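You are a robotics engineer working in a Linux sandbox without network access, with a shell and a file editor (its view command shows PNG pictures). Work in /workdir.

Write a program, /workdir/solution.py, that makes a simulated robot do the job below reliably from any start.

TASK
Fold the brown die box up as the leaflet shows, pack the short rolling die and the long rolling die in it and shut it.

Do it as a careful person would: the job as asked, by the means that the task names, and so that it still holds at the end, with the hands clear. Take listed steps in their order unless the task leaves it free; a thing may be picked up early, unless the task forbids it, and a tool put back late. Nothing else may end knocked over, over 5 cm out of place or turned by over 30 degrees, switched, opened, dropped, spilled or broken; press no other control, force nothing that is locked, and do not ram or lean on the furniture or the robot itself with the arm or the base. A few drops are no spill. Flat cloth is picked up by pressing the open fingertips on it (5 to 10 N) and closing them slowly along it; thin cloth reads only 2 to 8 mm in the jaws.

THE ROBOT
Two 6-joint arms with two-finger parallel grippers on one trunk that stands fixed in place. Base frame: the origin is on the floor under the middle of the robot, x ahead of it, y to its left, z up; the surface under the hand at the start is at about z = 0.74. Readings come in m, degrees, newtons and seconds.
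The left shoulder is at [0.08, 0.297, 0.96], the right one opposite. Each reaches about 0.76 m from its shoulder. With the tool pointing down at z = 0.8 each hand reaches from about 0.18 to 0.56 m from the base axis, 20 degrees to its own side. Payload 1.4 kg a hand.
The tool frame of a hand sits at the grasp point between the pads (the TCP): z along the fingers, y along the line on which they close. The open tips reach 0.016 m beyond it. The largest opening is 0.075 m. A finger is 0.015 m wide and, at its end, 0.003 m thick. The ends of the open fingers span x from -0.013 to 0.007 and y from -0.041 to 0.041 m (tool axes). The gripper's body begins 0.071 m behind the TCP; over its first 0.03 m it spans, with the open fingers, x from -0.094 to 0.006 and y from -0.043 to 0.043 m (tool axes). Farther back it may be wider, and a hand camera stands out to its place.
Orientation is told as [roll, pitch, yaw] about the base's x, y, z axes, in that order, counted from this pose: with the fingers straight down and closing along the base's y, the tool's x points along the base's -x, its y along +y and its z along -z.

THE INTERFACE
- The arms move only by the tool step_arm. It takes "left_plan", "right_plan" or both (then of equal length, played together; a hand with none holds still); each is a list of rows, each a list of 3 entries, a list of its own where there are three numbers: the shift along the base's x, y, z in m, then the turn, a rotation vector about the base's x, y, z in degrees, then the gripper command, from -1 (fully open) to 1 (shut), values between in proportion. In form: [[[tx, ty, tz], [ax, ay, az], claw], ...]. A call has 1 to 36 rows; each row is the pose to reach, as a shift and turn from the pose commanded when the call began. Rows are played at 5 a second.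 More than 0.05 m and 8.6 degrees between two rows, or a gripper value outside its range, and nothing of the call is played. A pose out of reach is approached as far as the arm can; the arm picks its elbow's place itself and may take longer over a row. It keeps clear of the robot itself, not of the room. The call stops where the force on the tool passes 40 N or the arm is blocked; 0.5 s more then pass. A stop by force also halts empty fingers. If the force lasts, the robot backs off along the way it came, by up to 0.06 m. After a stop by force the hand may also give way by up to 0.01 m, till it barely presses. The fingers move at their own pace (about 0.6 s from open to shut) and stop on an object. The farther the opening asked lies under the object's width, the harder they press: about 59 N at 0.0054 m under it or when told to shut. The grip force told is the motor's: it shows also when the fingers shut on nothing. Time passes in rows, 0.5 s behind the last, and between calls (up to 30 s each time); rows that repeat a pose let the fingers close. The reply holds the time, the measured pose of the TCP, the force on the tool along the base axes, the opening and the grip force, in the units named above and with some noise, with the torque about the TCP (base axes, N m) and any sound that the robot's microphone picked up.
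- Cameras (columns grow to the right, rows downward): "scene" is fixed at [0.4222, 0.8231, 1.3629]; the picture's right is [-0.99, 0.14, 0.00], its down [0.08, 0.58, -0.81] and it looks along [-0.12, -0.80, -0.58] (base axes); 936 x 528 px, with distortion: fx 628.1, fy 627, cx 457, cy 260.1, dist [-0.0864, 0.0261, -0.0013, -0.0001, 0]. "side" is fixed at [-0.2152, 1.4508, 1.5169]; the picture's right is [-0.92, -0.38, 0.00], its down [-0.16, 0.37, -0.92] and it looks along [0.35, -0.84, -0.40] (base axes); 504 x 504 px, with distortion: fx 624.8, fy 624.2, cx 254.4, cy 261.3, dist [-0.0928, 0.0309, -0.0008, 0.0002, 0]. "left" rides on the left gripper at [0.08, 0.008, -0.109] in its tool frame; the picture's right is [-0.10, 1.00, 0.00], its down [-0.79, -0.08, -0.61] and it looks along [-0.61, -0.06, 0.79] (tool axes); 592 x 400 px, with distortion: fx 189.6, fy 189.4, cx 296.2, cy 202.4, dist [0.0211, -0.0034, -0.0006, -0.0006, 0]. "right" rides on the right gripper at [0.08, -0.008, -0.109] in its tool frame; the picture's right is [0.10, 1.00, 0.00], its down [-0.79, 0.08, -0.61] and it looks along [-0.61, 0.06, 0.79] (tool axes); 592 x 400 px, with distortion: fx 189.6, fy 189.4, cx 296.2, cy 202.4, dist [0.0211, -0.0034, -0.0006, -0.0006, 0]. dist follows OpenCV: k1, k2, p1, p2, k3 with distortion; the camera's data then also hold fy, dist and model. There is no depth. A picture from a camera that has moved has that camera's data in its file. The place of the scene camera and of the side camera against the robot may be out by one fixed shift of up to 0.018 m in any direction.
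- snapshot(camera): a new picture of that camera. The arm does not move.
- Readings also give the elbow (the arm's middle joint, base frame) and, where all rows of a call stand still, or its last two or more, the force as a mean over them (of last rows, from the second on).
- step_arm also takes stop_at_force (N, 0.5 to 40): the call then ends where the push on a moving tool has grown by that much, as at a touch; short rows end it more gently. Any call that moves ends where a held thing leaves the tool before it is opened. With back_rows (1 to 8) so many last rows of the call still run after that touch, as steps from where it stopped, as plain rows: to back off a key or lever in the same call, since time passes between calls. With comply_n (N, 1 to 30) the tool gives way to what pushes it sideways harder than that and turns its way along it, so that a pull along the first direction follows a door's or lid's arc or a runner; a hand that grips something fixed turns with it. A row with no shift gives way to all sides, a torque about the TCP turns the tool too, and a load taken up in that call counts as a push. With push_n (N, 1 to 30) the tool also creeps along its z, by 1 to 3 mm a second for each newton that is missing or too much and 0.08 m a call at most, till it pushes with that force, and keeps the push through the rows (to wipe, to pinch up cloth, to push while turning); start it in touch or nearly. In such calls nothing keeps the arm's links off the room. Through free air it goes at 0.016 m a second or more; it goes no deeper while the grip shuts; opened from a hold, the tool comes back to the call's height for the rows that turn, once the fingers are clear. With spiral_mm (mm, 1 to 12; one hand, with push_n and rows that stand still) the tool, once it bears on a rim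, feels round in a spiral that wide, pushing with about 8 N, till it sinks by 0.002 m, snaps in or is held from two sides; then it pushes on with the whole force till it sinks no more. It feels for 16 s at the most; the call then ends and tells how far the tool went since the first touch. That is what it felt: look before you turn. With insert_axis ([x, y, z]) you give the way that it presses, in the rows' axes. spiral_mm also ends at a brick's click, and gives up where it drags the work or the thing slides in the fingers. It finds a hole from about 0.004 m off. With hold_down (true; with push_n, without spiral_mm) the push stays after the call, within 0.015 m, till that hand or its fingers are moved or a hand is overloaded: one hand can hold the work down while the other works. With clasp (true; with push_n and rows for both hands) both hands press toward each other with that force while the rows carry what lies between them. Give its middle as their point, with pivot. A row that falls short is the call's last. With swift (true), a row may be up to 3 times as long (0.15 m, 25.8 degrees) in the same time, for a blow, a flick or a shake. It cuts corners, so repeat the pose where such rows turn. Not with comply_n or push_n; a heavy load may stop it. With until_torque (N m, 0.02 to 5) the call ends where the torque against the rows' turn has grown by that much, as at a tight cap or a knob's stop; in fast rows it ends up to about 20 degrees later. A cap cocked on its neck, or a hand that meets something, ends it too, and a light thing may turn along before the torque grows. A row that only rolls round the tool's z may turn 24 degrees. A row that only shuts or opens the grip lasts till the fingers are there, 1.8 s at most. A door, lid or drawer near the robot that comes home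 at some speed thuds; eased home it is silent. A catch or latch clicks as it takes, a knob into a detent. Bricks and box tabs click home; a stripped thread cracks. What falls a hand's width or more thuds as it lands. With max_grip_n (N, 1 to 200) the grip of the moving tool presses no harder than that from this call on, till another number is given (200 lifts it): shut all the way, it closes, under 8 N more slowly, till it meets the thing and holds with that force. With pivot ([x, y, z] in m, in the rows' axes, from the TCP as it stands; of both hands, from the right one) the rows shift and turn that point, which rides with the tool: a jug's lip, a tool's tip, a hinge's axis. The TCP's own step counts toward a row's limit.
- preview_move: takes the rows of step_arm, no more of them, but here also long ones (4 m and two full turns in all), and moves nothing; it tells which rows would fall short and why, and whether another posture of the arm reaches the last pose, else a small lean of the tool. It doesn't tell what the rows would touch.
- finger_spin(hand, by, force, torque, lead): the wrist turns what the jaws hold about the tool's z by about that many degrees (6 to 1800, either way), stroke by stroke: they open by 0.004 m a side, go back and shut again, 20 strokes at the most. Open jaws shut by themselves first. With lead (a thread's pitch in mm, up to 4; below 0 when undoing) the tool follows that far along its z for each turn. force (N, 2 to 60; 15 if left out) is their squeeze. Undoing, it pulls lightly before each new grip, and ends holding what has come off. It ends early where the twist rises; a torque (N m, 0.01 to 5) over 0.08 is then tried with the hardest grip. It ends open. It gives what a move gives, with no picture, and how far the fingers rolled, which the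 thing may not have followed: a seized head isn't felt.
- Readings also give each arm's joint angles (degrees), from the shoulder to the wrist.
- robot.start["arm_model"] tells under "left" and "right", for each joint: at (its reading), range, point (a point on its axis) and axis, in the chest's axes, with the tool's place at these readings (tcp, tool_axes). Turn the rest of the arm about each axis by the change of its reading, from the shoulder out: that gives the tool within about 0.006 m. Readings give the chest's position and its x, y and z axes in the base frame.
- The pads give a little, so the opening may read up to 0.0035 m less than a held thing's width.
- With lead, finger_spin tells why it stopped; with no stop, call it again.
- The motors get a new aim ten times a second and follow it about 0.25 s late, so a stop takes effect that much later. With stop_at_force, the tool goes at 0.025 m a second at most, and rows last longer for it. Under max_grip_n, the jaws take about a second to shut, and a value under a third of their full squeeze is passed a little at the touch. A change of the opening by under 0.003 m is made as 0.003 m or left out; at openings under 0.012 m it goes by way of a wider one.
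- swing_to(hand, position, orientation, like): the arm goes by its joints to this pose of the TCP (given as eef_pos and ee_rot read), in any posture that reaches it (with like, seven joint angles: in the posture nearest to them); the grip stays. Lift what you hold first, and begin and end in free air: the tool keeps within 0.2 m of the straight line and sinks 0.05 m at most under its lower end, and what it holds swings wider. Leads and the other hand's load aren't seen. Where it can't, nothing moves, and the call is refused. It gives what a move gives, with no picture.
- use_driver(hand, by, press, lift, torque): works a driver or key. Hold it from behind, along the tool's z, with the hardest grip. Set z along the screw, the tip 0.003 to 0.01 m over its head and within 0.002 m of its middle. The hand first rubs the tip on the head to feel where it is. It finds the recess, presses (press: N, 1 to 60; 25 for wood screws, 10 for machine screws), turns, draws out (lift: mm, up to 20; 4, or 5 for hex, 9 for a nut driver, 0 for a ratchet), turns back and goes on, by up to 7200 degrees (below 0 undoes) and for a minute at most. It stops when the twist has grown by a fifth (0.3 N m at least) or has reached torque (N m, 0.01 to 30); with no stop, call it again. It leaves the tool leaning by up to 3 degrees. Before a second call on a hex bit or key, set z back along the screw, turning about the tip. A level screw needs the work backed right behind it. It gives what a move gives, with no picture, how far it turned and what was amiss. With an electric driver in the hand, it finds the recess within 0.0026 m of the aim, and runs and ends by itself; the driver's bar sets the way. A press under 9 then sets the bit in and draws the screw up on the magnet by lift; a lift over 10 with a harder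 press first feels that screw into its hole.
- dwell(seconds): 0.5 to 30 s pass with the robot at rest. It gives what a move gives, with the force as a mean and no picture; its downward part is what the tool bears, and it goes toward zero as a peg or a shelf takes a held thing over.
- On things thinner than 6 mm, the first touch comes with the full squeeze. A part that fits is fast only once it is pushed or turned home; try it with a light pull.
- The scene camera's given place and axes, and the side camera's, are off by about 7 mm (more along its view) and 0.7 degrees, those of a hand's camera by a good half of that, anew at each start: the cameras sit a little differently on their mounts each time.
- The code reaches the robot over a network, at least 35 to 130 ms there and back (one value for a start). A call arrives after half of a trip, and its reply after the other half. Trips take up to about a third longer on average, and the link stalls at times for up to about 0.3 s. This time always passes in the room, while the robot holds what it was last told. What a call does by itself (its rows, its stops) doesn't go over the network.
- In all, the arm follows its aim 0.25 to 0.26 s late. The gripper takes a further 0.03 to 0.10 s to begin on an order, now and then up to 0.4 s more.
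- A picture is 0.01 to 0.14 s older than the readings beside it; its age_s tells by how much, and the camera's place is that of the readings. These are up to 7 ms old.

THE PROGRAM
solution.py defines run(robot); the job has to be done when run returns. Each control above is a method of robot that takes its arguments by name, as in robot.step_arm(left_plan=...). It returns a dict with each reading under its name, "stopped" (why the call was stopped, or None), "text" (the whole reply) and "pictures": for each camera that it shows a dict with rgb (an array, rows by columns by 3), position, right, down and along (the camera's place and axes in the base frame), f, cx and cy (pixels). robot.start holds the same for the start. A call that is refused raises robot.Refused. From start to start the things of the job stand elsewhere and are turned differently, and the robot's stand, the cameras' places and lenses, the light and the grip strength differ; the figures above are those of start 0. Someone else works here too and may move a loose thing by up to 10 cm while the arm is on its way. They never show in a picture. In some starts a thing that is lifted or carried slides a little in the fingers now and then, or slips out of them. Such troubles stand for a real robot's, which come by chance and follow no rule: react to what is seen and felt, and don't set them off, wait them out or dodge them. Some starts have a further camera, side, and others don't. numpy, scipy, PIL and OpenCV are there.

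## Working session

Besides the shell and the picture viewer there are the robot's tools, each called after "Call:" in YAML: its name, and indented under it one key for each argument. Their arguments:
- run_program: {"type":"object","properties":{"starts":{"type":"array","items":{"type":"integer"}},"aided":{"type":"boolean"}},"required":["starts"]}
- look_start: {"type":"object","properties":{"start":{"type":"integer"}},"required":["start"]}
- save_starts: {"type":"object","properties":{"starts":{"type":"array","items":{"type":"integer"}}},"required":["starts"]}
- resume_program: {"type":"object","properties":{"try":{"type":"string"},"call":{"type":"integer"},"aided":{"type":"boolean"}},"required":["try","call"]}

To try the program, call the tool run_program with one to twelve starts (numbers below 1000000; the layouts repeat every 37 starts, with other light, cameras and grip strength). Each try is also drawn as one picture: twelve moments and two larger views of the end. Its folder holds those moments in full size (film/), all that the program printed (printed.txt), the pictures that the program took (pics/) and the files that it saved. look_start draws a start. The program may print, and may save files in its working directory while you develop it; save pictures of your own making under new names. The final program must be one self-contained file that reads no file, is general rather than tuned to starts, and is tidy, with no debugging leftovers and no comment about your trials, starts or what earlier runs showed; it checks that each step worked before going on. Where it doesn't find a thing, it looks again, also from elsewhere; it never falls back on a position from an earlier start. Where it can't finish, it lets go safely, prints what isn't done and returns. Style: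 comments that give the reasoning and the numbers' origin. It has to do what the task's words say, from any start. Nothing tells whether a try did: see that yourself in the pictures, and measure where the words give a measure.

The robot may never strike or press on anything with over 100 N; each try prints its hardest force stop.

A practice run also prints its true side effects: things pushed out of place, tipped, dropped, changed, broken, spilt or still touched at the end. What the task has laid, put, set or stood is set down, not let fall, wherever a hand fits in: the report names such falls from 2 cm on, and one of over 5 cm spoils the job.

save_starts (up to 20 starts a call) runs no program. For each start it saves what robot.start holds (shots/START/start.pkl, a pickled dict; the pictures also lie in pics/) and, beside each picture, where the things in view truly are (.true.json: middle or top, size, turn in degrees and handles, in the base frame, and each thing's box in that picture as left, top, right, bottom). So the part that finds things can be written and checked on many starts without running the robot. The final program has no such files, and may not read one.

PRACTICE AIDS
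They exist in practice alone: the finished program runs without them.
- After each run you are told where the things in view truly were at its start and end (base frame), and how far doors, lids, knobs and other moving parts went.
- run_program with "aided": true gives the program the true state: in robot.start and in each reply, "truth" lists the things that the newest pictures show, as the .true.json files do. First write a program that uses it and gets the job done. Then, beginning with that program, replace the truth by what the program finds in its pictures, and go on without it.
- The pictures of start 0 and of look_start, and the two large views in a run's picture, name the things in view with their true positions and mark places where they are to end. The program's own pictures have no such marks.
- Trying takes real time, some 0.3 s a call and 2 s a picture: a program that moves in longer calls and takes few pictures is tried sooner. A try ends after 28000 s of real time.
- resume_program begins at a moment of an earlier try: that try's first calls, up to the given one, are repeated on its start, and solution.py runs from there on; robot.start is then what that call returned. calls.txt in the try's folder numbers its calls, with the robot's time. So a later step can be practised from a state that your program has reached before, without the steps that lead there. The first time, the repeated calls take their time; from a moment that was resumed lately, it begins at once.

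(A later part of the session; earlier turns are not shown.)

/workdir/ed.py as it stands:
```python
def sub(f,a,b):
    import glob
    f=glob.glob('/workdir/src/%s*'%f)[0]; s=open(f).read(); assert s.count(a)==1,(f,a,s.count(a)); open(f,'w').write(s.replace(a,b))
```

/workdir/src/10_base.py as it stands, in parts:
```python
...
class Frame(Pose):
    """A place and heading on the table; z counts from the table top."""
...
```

```bash
cd /workdir; python3 - <<'E'
from ed import sub
sub('60','Frame(450, 30, 110), "right wing": Frame(410, 20, 125)','Frame(455, 0, 102), "right wing": Frame(410, 10, 138)')
E
python3 mk.py fails=1 046_start0 11; python3 dry.py 0; python3 mk.py fails=2;  python3 dry.py 13
```

```text
/workdir/runs/046_start0 call 236 raise_back:20 snapshot
0 T252 301 shut:42 c16 m39 finger/finger@1 | 302 shut:44 c13 m40 finger/finger@1 | 303 shut:44 c10 m42 finger/finger@1 | 304 shut:44 c11 m45 finger/finger@0
13 T761 93 fold_up:27 c12 m51 body/finger@6 | 127 fold_ear:15 c21 m18 finger/body@35 | 128 fold_ear:15 c19 m43 finger/body@0 | 204 shut:42 c17 m40 finger/finger@1 | 205 shut:44 c13 m41 finger/finger@1 | 206 shut:44 c9 m43 finger/finger@1 | 207 shut:44 c8 m46 finger/finger@0
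```

Call:
run_program:
  starts: [13,18,9,24,31,6]
  aided: true

```text
start 13: the program ran to its end; ended at 914 s after 380 calls; force stops 0; side effects: none; picture: runs/047_start13/film.png
truly, at the start (base frame, m): brown die box middle [0.464, 0.046, 0.741], turned 87.0 degrees; short rolling die middle [0.33, 0.235, 0.748], turned -157.0 degrees; brown die box inside top [0.462, 0.046, 0.743], turned 87.0 degrees; long rolling die middle [0.48, -0.147, 0.748], turned -144.0 degrees; brown die box right lid wing middle [0.306, 0.146, 0.741], turned to 0.0 degrees (shut 90.0, open 0.0); brown die box lid middle [0.303, 0.056, 0.741], turned to -0.0 degrees (shut 90.0, open 0.0); brown die box right back ear middle [0.388, 0.154, 0.741], turned to 0.0 degrees (shut 90.0, open 0.0); brown die box lid flap middle [0.23, 0.06, 0.741], turned to -0.0 degrees (shut 90.0, open 0.0); brown die box back wall middle [0.381, 0.051, 0.741], turned to -0.0 degrees (shut 90.0, open 0.0); brown die box right side middle [0.47, 0.149, 0.741], turned to -0.0 degrees (shut 90.0, open 0.0); brown die box left lid wing middle [0.295, -0.035, 0.741], turned to 0.0 degrees (shut 90.0, open 0.0); brown die box left back ear middle [0.375, -0.052, 0.741], turned to 0.0 degrees (shut 90.0, open 0.0); brown die box left side middle [0.458, -0.057, 0.741], turned to -0.0 degrees (shut 90.0, open 0.0); brown die box right front ear middle [0.552, 0.144, 0.741], turned to -0.0 degrees (shut 90.0, open 0.0); brown die box front wall middle [0.547, 0.041, 0.741], turned to -0.0 degrees (shut 90.0, open 0.0); brown die box wall top middle [0.577, 0.039, 0.741], turned to -0.0 degrees (shut 90.0, open 0.0)
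truly, at the end (base frame, m): brown die box middle [0.389, -0.002, 0.741], turned -1.0 degrees; short rolling die middle [0.367, 0.026, 0.751], turned -180.0 degrees; brown die box inside top [0.389, 0.0, 0.743], turned -1.0 degrees; long rolling die middle [0.402, -0.018, 0.751], turned -180.0 degrees; brown die box wall top middle [0.389, -0.055, 0.795], turned to 80.8 degrees (shut 90.0, open 0.0); brown die box left front ear middle [0.341, -0.055, 0.768], turned to 89.6 degrees (shut 90.0, open 0.0); brown die box left back ear middle [0.342, 0.052, 0.768], turned to 89.5 degrees (shut 90.0, open 0.0); brown die box back wall middle [0.39, 0.056, 0.768], turned to 87.7 degrees (shut 90.0, open 0.0); brown die box front wall middle [0.389, -0.059, 0.768], turned to 89.5 degrees (shut 90.0, open 0.0); brown die box inner wall middle [0.389, -0.052, 0.769], turned to 98.3 degrees (shut 90.0, open 0.0); brown die box lid flap middle [0.389, -0.047, 0.768], turned to 85.1 degrees (shut 90.0, open 0.0); brown die box right front ear middle [0.436, -0.056, 0.768], turned to 89.6 degrees (shut 90.0, open 0.0); brown die box right back ear middle [0.437, 0.051, 0.768], turned to 89.5 degrees (shut 90.0, open 0.0); brown die box left lid wing middle [0.317, 0.004, 0.773], turned to 88.9 degrees (shut 90.0, open 0.0); brown die box lid middle [0.389, 0.005, 0.792], turned to 94.6 degrees (shut 90.0, open 0.0); brown die box left side middle [0.313, -0.001, 0.768], turned to 89.7 degrees (shut 90.0, open 0.0)
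truly, parts that move: brown die box right lid wing turns from 90 (shut) to 0 (open) degrees: 0 at the start, 0 to 152.7 on the way, 90.6 at the end; brown die box lid turns from 90 (shut) to 0 (open) degrees: -0 at the start, -0.2 to 94.6 on the way, 94.6 at the end; brown die box right back ear turns from 90 (shut) to 0 (open) degrees: 0 at the start, -7.7 to 150.7 on the way, 89.5 at the end; brown die box lid flap turns from 90 (shut) to 0 (open) degrees: -0 at the start, -13.2 to 114.7 on the way, 85.1 at the end; brown die box back wall turns from 90 (shut) to 0 (open) degrees: -0 at the start, -0.5 to 90.5 on the way, 87.7 at the end; brown die box right side turns from 90 (shut) to 0 (open) degrees: -0 at the start, -0 to 138.4 on the way, 90.1 at the end; brown die box left lid wing turns from 90 (shut) to 0 (open) degrees: 0 at the start, 0 to 150 on the way, 88.9 at the end; brown die box left back ear turns from 90 (shut) to 0 (open) degrees: 0 at the start, -9.3 to 149.4 on the way, 89.5 at the end
Could not raise and lock the front wall: the tabs have not clicked home.

start 18: the program ran to its end; ended at 525 s after 219 calls; force stops 0; side effects: die box is still touched; picture: runs/047_start18/film.png
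truly, at the start (base frame, m): brown die box middle [0.457, -0.092, 0.741], turned 22.0 degrees; short rolling die middle [0.527, 0.174, 0.748], turned -86.0 degrees; brown die box inside top [0.456, -0.091, 0.743], turned 22.0 degrees; long rolling die middle [0.488, -0.364, 0.748], turned -68.0 degrees; brown die box lid flap middle [0.369, 0.125, 0.741], turned to -0.0 degrees (shut 90.0, open 0.0); brown die box left front ear middle [0.393, -0.208, 0.741], turned to -0.0 degrees (shut 90.0, open 0.0); brown die box lid middle [0.396, 0.057, 0.741], turned to -0.0 degrees (shut 90.0, open 0.0); brown die box right lid wing middle [0.479, 0.094, 0.741], turned to 0.0 degrees (shut 90.0, open 0.0)
truly, at the end (base frame, m): brown die box middle [0.391, -0.007, 0.741], turned 1.0 degrees; short rolling die middle [0.344, 0.436, 0.748], turned 1.0 degrees; brown die box inside top [0.391, -0.005, 0.743], turned 1.0 degrees; long rolling die middle [0.488, -0.364, 0.748], turned -68.0 degrees; brown die box wall top middle [0.391, -0.06, 0.796], turned to 69.6 degrees (shut 90.0, open 0.0); brown die box inner wall middle [0.391, -0.056, 0.771], turned to 108.3 degrees (shut 90.0, open 0.0); brown die box back wall middle [0.39, 0.076, 0.741], turned to 0.2 degrees (shut 90.0, open 0.0); brown die box front wall middle [0.391, -0.063, 0.768], turned to 89.8 degrees (shut 90.0, open 0.0); brown die box left side middle [0.314, -0.008, 0.768], turned to 88.3 degrees (shut 90.0, open 0.0); brown die box left front ear middle [0.343, -0.061, 0.769], turned to 89.6 degrees (shut 90.0, open 0.0); brown die box left back ear middle [0.312, 0.075, 0.768], turned to -0.8 degrees (shut 90.0, open 0.0); brown die box right front ear middle [0.439, -0.06, 0.769], turned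 to 89.6 degrees (shut 90.0, open 0.0); brown die box right side middle [0.468, -0.006, 0.768], turned to 88.3 degrees (shut 90.0, open 0.0); brown die box right back ear middle [0.468, 0.077, 0.768], turned to -0.8 degrees (shut 90.0, open 0.0); brown die box lid middle [0.389, 0.154, 0.742], turned to -0.0 degrees (shut 90.0, open 0.0); brown die box left lid wing middle [0.298, 0.156, 0.742], turned to 0.5 degrees (shut 90.0, open 0.0)
truly, parts that move: brown die box lid flap turns from 90 (shut) to 0 (open) degrees: -0 at the start, -0 to -0 on the way, -0 at the end; brown die box left front ear turns from 90 (shut) to 0 (open) degrees: -0 at the start, -11.3 to 151.6 on the way, 89.6 at the end; brown die box lid turns from 90 (shut) to 0 (open) degrees: -0 at the start, -0.1 to 0.1 on the way, -0 at the end; brown die box right lid wing turns from 90 (shut) to 0 (open) degrees: 0 at the start, 0 to 0.1 on the way, 0.1 at the end; brown die box left side turns from 90 (shut) to 0 (open) degrees: -0 at the start, -0 to 140.1 on the way, 88.3 at the end; brown die box inner wall turns from 90 (shut) to 0 (open) degrees: -0 at the start, -1.8 to 110.9 on the way, 108.3 at the end; brown die box wall top turns from 90 (shut) to 0 (open) degrees: -0 at the start, -0 to 114 on the way, 69.6 at the end; brown die box front wall turns from 90 (shut) to 0 (open) degrees: -0 at the start, -0.1 to 90.2 on the way, 89.8 at the end
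Could not move the short die aside: the left hand holds 0.0 mm, not 28.
Could not raise and lock the front wall: the tabs have not clicked home.

start 9: the program ran to its end; ended at 654 s after 259 calls; force stops 0; side effects: die box front is still touched; die box inner is still touched; picture: runs/047_start9/film.png
truly, at the start (base frame, m): brown die box middle [0.496, 0.068, 0.741], turned -57.0 degrees; short rolling die middle [0.251, 0.085, 0.748], turned -126.0 degrees; brown die box inside top [0.497, 0.069, 0.743], turned -57.0 degrees; long rolling die middle [0.301, -0.196, 0.748], turned 107.0 degrees; brown die box left front ear middle [0.37, 0.109, 0.741], turned to -0.0 degrees (shut 90.0, open 0.0); brown die box left side middle [0.439, 0.154, 0.741], turned to -0.0 degrees (shut 90.0, open 0.0); brown die box wall top middle [0.401, 0.006, 0.741], turned to -0.0 degrees (shut 90.0, open 0.0); brown die box inner wall middle [0.377, -0.01, 0.741], turned to -0.0 degrees (shut 90.0, open 0.0); brown die box front wall middle [0.426, 0.022, 0.741], turned to -0.0 degrees (shut 90.0, open 0.0); brown die box left back ear middle [0.508, 0.2, 0.741], turned to 0.0 degrees (shut 90.0, open 0.0); brown die box right front ear middle [0.484, -0.063, 0.741], turned to -0.0 degrees (shut 90.0, open 0.0); brown die box back wall middle [0.565, 0.114, 0.741], turned to -0.0 degrees (shut 90.0, open 0.0); brown die box right side middle [0.553, -0.018, 0.741], turned to -0.0 degrees (shut 90.0, open 0.0); brown die box left lid wing middle [0.583, 0.234, 0.741], turned to 0.0 degrees (shut 90.0, open 0.0); brown die box right back ear middle [0.621, 0.028, 0.741], turned to 0.0 degrees (shut 90.0, open 0.0); brown die box lid middle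 [0.631, 0.157, 0.741], turned to -0.0 degrees (shut 90.0, open 0.0)
truly, at the end (base frame, m): brown die box middle [0.45, 0.003, 0.742], turned 12.0 degrees; short rolling die middle [0.342, 0.439, 0.748], turned 179.0 degrees; brown die box inside top [0.449, 0.005, 0.743], turned 12.0 degrees; long rolling die middle [0.336, -0.412, 0.748], turned -1.0 degrees; brown die box inner wall middle [0.46, -0.046, 0.769], turned to 96.2 degrees (shut 90.0, open 0.0); brown die box front wall middle [0.462, -0.052, 0.768], turned to 90.0 degrees (shut 90.0, open 0.0); brown die box wall top middle [0.461, -0.049, 0.795], turned to 84.4 degrees (shut 90.0, open 0.0); brown die box left front ear middle [0.415, -0.059, 0.768], turned to 89.6 degrees (shut 90.0, open 0.0); brown die box right front ear middle [0.507, -0.039, 0.768], turned to 89.6 degrees (shut 90.0, open 0.0); brown die box left side middle [0.375, -0.013, 0.768], turned to 89.3 degrees (shut 90.0, open 0.0); brown die box lid flap middle [0.435, 0.07, 0.902], turned to -1.0 degrees (shut 90.0, open 0.0); brown die box right side middle [0.525, 0.019, 0.768], turned to 89.6 degrees (shut 90.0, open 0.0); brown die box left back ear middle [0.392, 0.046, 0.768], turned to 88.8 degrees (shut 90.0, open 0.0); brown die box right back ear middle [0.485, 0.065, 0.768], turned to 89.7 degrees (shut 90.0, open 0.0); brown die box back wall middle [0.434, 0.077, 0.761], turned to 46.4 degrees (shut 90.0, open 0.0); brown die box left lid wing middle [0.344, 0.065, 0.833], turned to 0.2 degrees (shut 90.0, open 0.0)
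truly, parts that move: brown die box left front ear turns from 90 (shut) to 0 (open) degrees: -0 at the start, -12.4 to 154.7 on the way, 89.6 at the end; brown die box left side turns from 90 (shut) to 0 (open) degrees: -0 at the start, -0 to 140.6 on the way, 89.3 at the end; brown die box wall top turns from 90 (shut) to 0 (open) degrees: -0 at the start, -0 to 111.8 on the way, 84.4 at the end; brown die box inner wall turns from 90 (shut) to 0 (open) degrees: -0 at the start, -0.1 to 106.6 on the way, 96.2 at the end; brown die box front wall turns from 90 (shut) to 0 (open) degrees: -0 at the start, -0.1 to 90.5 on the way, 90 at the end; brown die box left back ear turns from 90 (shut) to 0 (open) degrees: 0 at the start, -12.4 to 154.6 on the way, 88.8 at the end; brown die box right front ear turns from 90 (shut) to 0 (open) degrees: -0 at the start, -9.8 to 152.9 on the way, 89.6 at the end; brown die box back wall turns from 90 (shut) to 0 (open) degrees: -0 at the start, -0.5 to 90.5 on the way, 46.4 at the end
Could not raise the back wall: the back wall stands at only 13 degrees.
Could not fold the left wing: left hand out of reach, approached as far as the arm can.
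While backing off: the left hand does not reach [353.  95. 979.]

start 24: the program ran to its end; ended at 516 s after 219 calls; force stops 0; side effects: die box is still touched; picture: runs/047_start24/film.png
truly, at the start (base frame, m): brown die box middle [0.524, 0.133, 0.741], turned 92.0 degrees; short rolling die middle [0.4, 0.424, 0.748], turned 173.0 degrees; brown die box inside top [0.522, 0.133, 0.743], turned 92.0 degrees; long rolling die middle [0.391, -0.162, 0.748], turned 169.0 degrees; brown die box right lid wing middle [0.358, 0.219, 0.741], turned to 0.0 degrees (shut 90.0, open 0.0); brown die box right back ear middle [0.439, 0.233, 0.741], turned to 0.0 degrees (shut 90.0, open 0.0); brown die box lid middle [0.363, 0.128, 0.741], turned to -0.0 degrees (shut 90.0, open 0.0); brown die box lid flap middle [0.289, 0.126, 0.741], turned to -0.0 degrees (shut 90.0, open 0.0); brown die box right side middle [0.521, 0.236, 0.741], turned to -0.0 degrees (shut 90.0, open 0.0); brown die box back wall middle [0.441, 0.13, 0.741], turned to -0.0 degrees (shut 90.0, open 0.0); brown die box left lid wing middle [0.362, 0.038, 0.741], turned to 0.0 degrees (shut 90.0, open 0.0); brown die box right front ear middle [0.604, 0.238, 0.741], turned to -0.0 degrees (shut 90.0, open 0.0); brown die box left back ear middle [0.444, 0.027, 0.741], turned to 0.0 degrees (shut 90.0, open 0.0); brown die box front wall middle [0.607, 0.135, 0.741], turned to -0.0 degrees (shut 90.0, open 0.0); brown die box left side middle [0.527, 0.029, 0.741], turned to -0.0 degrees (shut 90.0, open 0.0); brown die box wall top middle [0.637, 0.136, 0.741], turned to -0.0 degrees (shut 90.0, open 0.0)
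truly, at the end (base frame, m): brown die box middle [0.391, -0.012, 0.741], turned -1.0 degrees; short rolling die middle [0.4, 0.424, 0.748], turned 173.0 degrees; brown die box inside top [0.391, -0.01, 0.743], turned -1.0 degrees; long rolling die middle [0.334, -0.414, 0.748], turned 180.0 degrees; brown die box inner wall middle [0.39, -0.076, 0.799], turned to 66.8 degrees (shut 90.0, open 0.0); brown die box back wall middle [0.392, 0.071, 0.742], turned to 0.4 degrees (shut 90.0, open 0.0); brown die box wall top middle [0.39, -0.101, 0.787], turned to 41.4 degrees (shut 90.0, open 0.0); brown die box left side middle [0.311, -0.011, 0.768], turned to 83.1 degrees (shut 90.0, open 0.0); brown die box front wall middle [0.39, -0.085, 0.762], turned to 51.7 degrees (shut 90.0, open 0.0); brown die box left front ear middle [0.34, -0.066, 0.771], turned to 87.8 degrees (shut 90.0, open 0.0); brown die box left back ear middle [0.312, 0.072, 0.768], turned to -0.8 degrees (shut 90.0, open 0.0); brown die box right front ear middle [0.441, -0.067, 0.772], turned to 87.2 degrees (shut 90.0, open 0.0); brown die box right side middle [0.471, -0.013, 0.768], turned to 82.4 degrees (shut 90.0, open 0.0); brown die box right back ear middle [0.472, 0.07, 0.768], turned to -0.8 degrees (shut 90.0, open 0.0); brown die box lid middle [0.393, 0.149, 0.742], turned to -0.4 degrees (shut 90.0, open 0.0); brown die box left lid wing middle [0.302, 0.153, 0.742], turned to 0.1 degrees (shut 90.0, open 0.0)
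truly, parts that move: brown die box right lid wing turns from 90 (shut) to 0 (open) degrees: 0 at the start, 0 to 0.2 on the way, 0.1 at the end; brown die box right back ear turns from 90 (shut) to 0 (open) degrees: 0 at the start, -9.3 to 0.1 on the way, -0.8 at the end; brown die box lid turns from 90 (shut) to 0 (open) degrees: -0 at the start, -0.5 to 0.1 on the way, -0.4 at the end; brown die box lid flap turns from 90 (shut) to 0 (open) degrees: -0 at the start, -0 to -0 on the way, -0 at the end; brown die box right side turns from 90 (shut) to 0 (open) degrees: -0 at the start, -0 to 139.2 on the way, 82.4 at the end; brown die box back wall turns from 90 (shut) to 0 (open) degrees: -0 at the start, -0.5 to 0.8 on the way, 0.4 at the end; brown die box left lid wing turns from 90 (shut) to 0 (open) degrees: 0 at the start, 0 to 0.1 on the way, 0.1 at the end; brown die box right front ear turns from 90 (shut) to 0 (open) degrees: -0 at the start, -9.3 to 150.2 on the way, 87.2 at the end
Could not raise and lock the front wall: the tabs have not clicked home.
Could not raise and lock the front wall: the tabs have not clicked home.

start 31: the program ran to its end; ended at 539 s after 236 calls; force stops 0; side effects: die box is still touched; picture: runs/047_start31/film.png
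truly, at the start (base frame, m): brown die box middle [0.363, 0.276, 0.741], turned 3.0 degrees; short rolling die middle [0.205, 0.41, 0.748], turned -43.0 degrees; brown die box inside top [0.363, 0.277, 0.743], turned 3.0 degrees; long rolling die middle [0.33, -0.037, 0.748], turned 23.0 degrees; brown die box inner wall middle [0.37, 0.133, 0.741], turned to -0.0 degrees (shut 90.0, open 0.0); brown die box left front ear middle [0.264, 0.188, 0.741], turned to -0.0 degrees (shut 90.0, open 0.0); brown die box wall top middle [0.369, 0.163, 0.741], turned to -0.0 degrees (shut 90.0, open 0.0); brown die box left back ear middle [0.256, 0.353, 0.741], turned to 0.0 degrees (shut 90.0, open 0.0); brown die box left side middle [0.26, 0.27, 0.741], turned to -0.0 degrees (shut 90.0, open 0.0); brown die box front wall middle [0.367, 0.192, 0.741], turned to -0.0 degrees (shut 90.0, open 0.0); brown die box back wall middle [0.359, 0.359, 0.741], turned to -0.0 degrees (shut 90.0, open 0.0); brown die box left lid wing middle [0.264, 0.435, 0.741], turned to 0.0 degrees (shut 90.0, open 0.0); brown die box lid middle [0.355, 0.437, 0.741], turned to -0.0 degrees (shut 90.0, open 0.0); brown die box right back ear middle [0.462, 0.363, 0.741], turned to 0.0 degrees (shut 90.0, open 0.0); brown die box right side middle [0.466, 0.281, 0.741], turned to -0.0 degrees (shut 90.0, open 0.0); brown die box right front ear middle [0.47, 0.198, 0.741], turned to -0.0 degrees (shut 90.0, open 0.0)
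truly, at the end (base frame, m): brown die box middle [0.391, -0.008, 0.741], turned 0.0 degrees; short rolling die middle [0.185, 0.491, 0.748], turned -47.0 degrees; brown die box inside top [0.391, -0.006, 0.743], turned 0.0 degrees; long rolling die middle [0.538, -0.283, 0.748], turned 0.0 degrees; brown die box wall top middle [0.392, -0.061, 0.796], turned to 69.5 degrees (shut 90.0, open 0.0); brown die box back wall middle [0.391, 0.076, 0.741], turned to 0.2 degrees (shut 90.0, open 0.0); brown die box left side middle [0.314, -0.008, 0.768], turned to 88.3 degrees (shut 90.0, open 0.0); brown die box inner wall middle [0.392, -0.057, 0.771], turned to 108.8 degrees (shut 90.0, open 0.0); brown die box front wall middle [0.392, -0.064, 0.768], turned to 89.8 degrees (shut 90.0, open 0.0); brown die box left back ear middle [0.313, 0.074, 0.768], turned to -0.9 degrees (shut 90.0, open 0.0); brown die box left front ear middle [0.344, -0.061, 0.769], turned to 89.6 degrees (shut 90.0, open 0.0); brown die box right front ear middle [0.44, -0.061, 0.769], turned to 89.6 degrees (shut 90.0, open 0.0); brown die box right side middle [0.469, -0.007, 0.768], turned to 88.3 degrees (shut 90.0, open 0.0); brown die box right back ear middle [0.469, 0.075, 0.768], turned to -1.0 degrees (shut 90.0, open 0.0); brown die box lid middle [0.39, 0.154, 0.742], turned to -0.1 degrees (shut 90.0, open 0.0); brown die box left lid wing middle [0.3, 0.156, 0.742], turned to 0.0 degrees (shut 90.0, open 0.0)
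truly, parts that move: brown die box inner wall turns from 90 (shut) to 0 (open) degrees: -0 at the start, -0.1 to 110.5 on the way, 108.8 at the end; brown die box left front ear turns from 90 (shut) to 0 (open) degrees: -0 at the start, -8.8 to 153.3 on the way, 89.6 at the end; brown die box wall top turns from 90 (shut) to 0 (open) degrees: -0 at the start, -0 to 109.4 on the way, 69.5 at the end; brown die box left back ear turns from 90 (shut) to 0 (open) degrees: 0 at the start, -8.8 to 0.4 on the way, -0.9 at the end; brown die box left side turns from 90 (shut) to 0 (open) degrees: -0 at the start, -0 to 138.9 on the way, 88.3 at the end; brown die box front wall turns from 90 (shut) to 0 (open) degrees: -0 at the start, -0.1 to 90.7 on the way, 89.8 at the end; brown die box back wall turns from 90 (shut) to 0 (open) degrees: -0 at the start, -0.4 to 0.3 on the way, 0.2 at the end; brown die box left lid wing turns from 90 (shut) to 0 (open) degrees: 0 at the start, 0 to 0.1 on the way, 0 at the end
Could not move the short die aside: a die cannot be taken.
Could not raise and lock the front wall: the tabs have not clicked home.

start 6: the program ran to its end; ended at 657 s after 261 calls; force stops 0; side effects: die box front is still touched; die box inner is still touched; picture: runs/047_start6/film.png
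truly, at the start (base frame, m): brown die box middle [0.493, 0.129, 0.741], turned -37.0 degrees; short rolling die middle [0.63, 0.411, 0.748], turned 35.0 degrees; brown die box inside top [0.494, 0.13, 0.743], turned -37.0 degrees; long rolling die middle [0.581, -0.168, 0.748], turned 84.0 degrees; brown die box left lid wing middle [0.52, 0.314, 0.741], turned to 0.0 degrees (shut 90.0, open 0.0); brown die box left back ear middle [0.461, 0.257, 0.741], turned to 0.0 degrees (shut 90.0, open 0.0)
truly, at the end (base frame, m): brown die box middle [0.387, -0.004, 0.741], turned 6.0 degrees; short rolling die middle [0.393, 0.434, 0.748], turned 0.0 degrees; brown die box inside top [0.387, -0.002, 0.743], turned 6.0 degrees; long rolling die middle [0.399, -0.419, 0.748], turned -180.0 degrees; brown die box inner wall middle [0.392, -0.053, 0.769], turned to 97.8 degrees (shut 90.0, open 0.0); brown die box front wall middle [0.393, -0.06, 0.768], turned to 90.3 degrees (shut 90.0, open 0.0); brown die box wall top middle [0.393, -0.056, 0.795], turned to 82.7 degrees (shut 90.0, open 0.0); brown die box left front ear middle [0.346, -0.062, 0.768], turned to 89.9 degrees (shut 90.0, open 0.0); brown die box right front ear middle [0.44, -0.052, 0.768], turned to 89.9 degrees (shut 90.0, open 0.0); brown die box left side middle [0.311, -0.012, 0.768], turned to 89.4 degrees (shut 90.0, open 0.0); brown die box right side middle [0.463, 0.005, 0.768], turned to 89.5 degrees (shut 90.0, open 0.0); brown die box left back ear middle [0.334, 0.045, 0.768], turned to 89.0 degrees (shut 90.0, open 0.0); brown die box right back ear middle [0.428, 0.054, 0.768], turned to 89.8 degrees (shut 90.0, open 0.0); brown die box back wall middle [0.379, 0.07, 0.762], turned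 to 48.8 degrees (shut 90.0, open 0.0); brown die box lid middle [0.378, 0.077, 0.832], turned to 52.7 degrees (shut 90.0, open 0.0); brown die box left lid wing middle [0.288, 0.067, 0.835], turned to 0.0 degrees (shut 90.0, open 0.0)
truly, parts that move: brown die box left lid wing turns from 90 (shut) to 0 (open) degrees: 0 at the start, 0 to 0.1 on the way, 0 at the end; brown die box left back ear turns from 90 (shut) to 0 (open) degrees: 0 at the start, -8.4 to 150.9 on the way, 89 at the end; brown die box left side turns from 90 (shut) to 0 (open) degrees: -0 at the start, -0 to 138.7 on the way, 89.4 at the end; brown die box left front ear turns from 90 (shut) to 0 (open) degrees: -0 at the start, -8.4 to 146.2 on the way, 89.9 at the end; brown die box back wall turns from 90 (shut) to 0 (open) degrees: -0 at the start, -0.5 to 90.5 on the way, 48.8 at the end; brown die box lid turns from 90 (shut) to 0 (open) degrees: -0 at the start, -0.1 to 107.8 on the way, 52.7 at the end; brown die box front wall turns from 90 (shut) to 0 (open) degrees: -0 at the start, -0.1 to 90.5 on the way, 90.3 at the end; brown die box wall top turns from 90 (shut) to 0 (open) degrees: -0 at the start, -0 to 106.1 on the way, 82.7 at the end
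Could not move the long die aside: the right hand holds 0.0 mm, not 28.
Could not raise the back wall: the back wall stands at only 16 degrees.
```

```bash
cd /workdir; for d in runs/047*; do echo $d; grep "^!!\|^END" $d/log.txt | cut -c1-220; grep "^# " $d/log.txt | tail -1; done
```

```text
runs/047_start13
!! Could not raise and lock the front wall: the tabs have not clicked home.
END [] Ls=90 Rs=90 Lf=90 Rf=90 Lb=90 Rb=90 F=90 T=81 I=98 B=88 Lid=95 Lw=89 Rw=91 Fl=85 @=389,-2,0,89,0 short=367,26,3,0,0 long=402,-18,3,0,0
# 18 clear the hands t=908
runs/047_start18
!! Could not move the short die aside: the left hand holds 0.0 mm, not 28.
!! Could not raise and lock the front wall: the tabs have not clicked home.
!! STOP the tabs have not clicked home
# 8 raise and lock the front wall t=489
runs/047_start24
!! Could not raise and lock the front wall: the tabs have not clicked home.
!! Could not raise and lock the front wall: the tabs have not clicked home.
!! STOP the tabs have not clicked home
# 8 raise and lock the front wall t=480
runs/047_start31
!! Could not move the short die aside: a die cannot be taken.
!! Could not raise and lock the front wall: the tabs have not clicked home.
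!! STOP the tabs have not clicked home
# 8 raise and lock the front wall t=504
runs/047_start6
!! Could not move the long die aside: the right hand holds 0.0 mm, not 28.
!! Could not raise the back wall: the back wall stands at only 16 degrees.
!! STOP the box is not seen clearly
# 10 raise the back wall t=616
runs/047_start9
!! Could not raise the back wall: the back wall stands at only 13 degrees.
!! Could not fold the left wing: left hand out of reach, approached as far as the arm can.
!! While backing off: the left hand does not reach [353.  95. 979.]
!! STOP left hand out of reach, approached as far as the arm can
# 11 fold the left wing t=633
```

```bash
cd /workdir; ls; wc -l src/*.py; cat last.sh
```

```text
cam.py
dry.py
ed.py
fit0.py
geo.py
last.sh
lib.py
lib0.py
lib1.py
lk.py
mk.py
mont.py
old
p1.py
p2.py
p3.py
pics
plan.py
runs
shots
side.py
solution.py
src
start0
t.py
tips.py
top.py
v
vw.py
x1.py
   30 src/00_head.py
  392 src/10_base.py
  101 src/20_shapes.py
  236 src/30_sight.py
   77 src/40_eyes.py
  180 src/50_bench.py
  219 src/60_prepare.py
  269 src/70_fold.py
  124 src/80_job.py
  130 src/dev.py
 1758 total
# sh last.sh RUNGLOB [first-step [last-step]]
for R in $(ls -d runs/$1*); do echo "== $R"; awk -v a=${2:-0} -v b=${3:-99} '/^# /{s=$2} s>=a&&s<=b' $R/log.txt | grep -v '^[0-9]* [^ ]* *$' | grep -v '^[0-9]* \(travel\|withdraw\):[0-9]* [-lr0-9, ]*$' | cut -c1-170; grep -A40 Traceback $R/printed.txt | tail -4; done
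```

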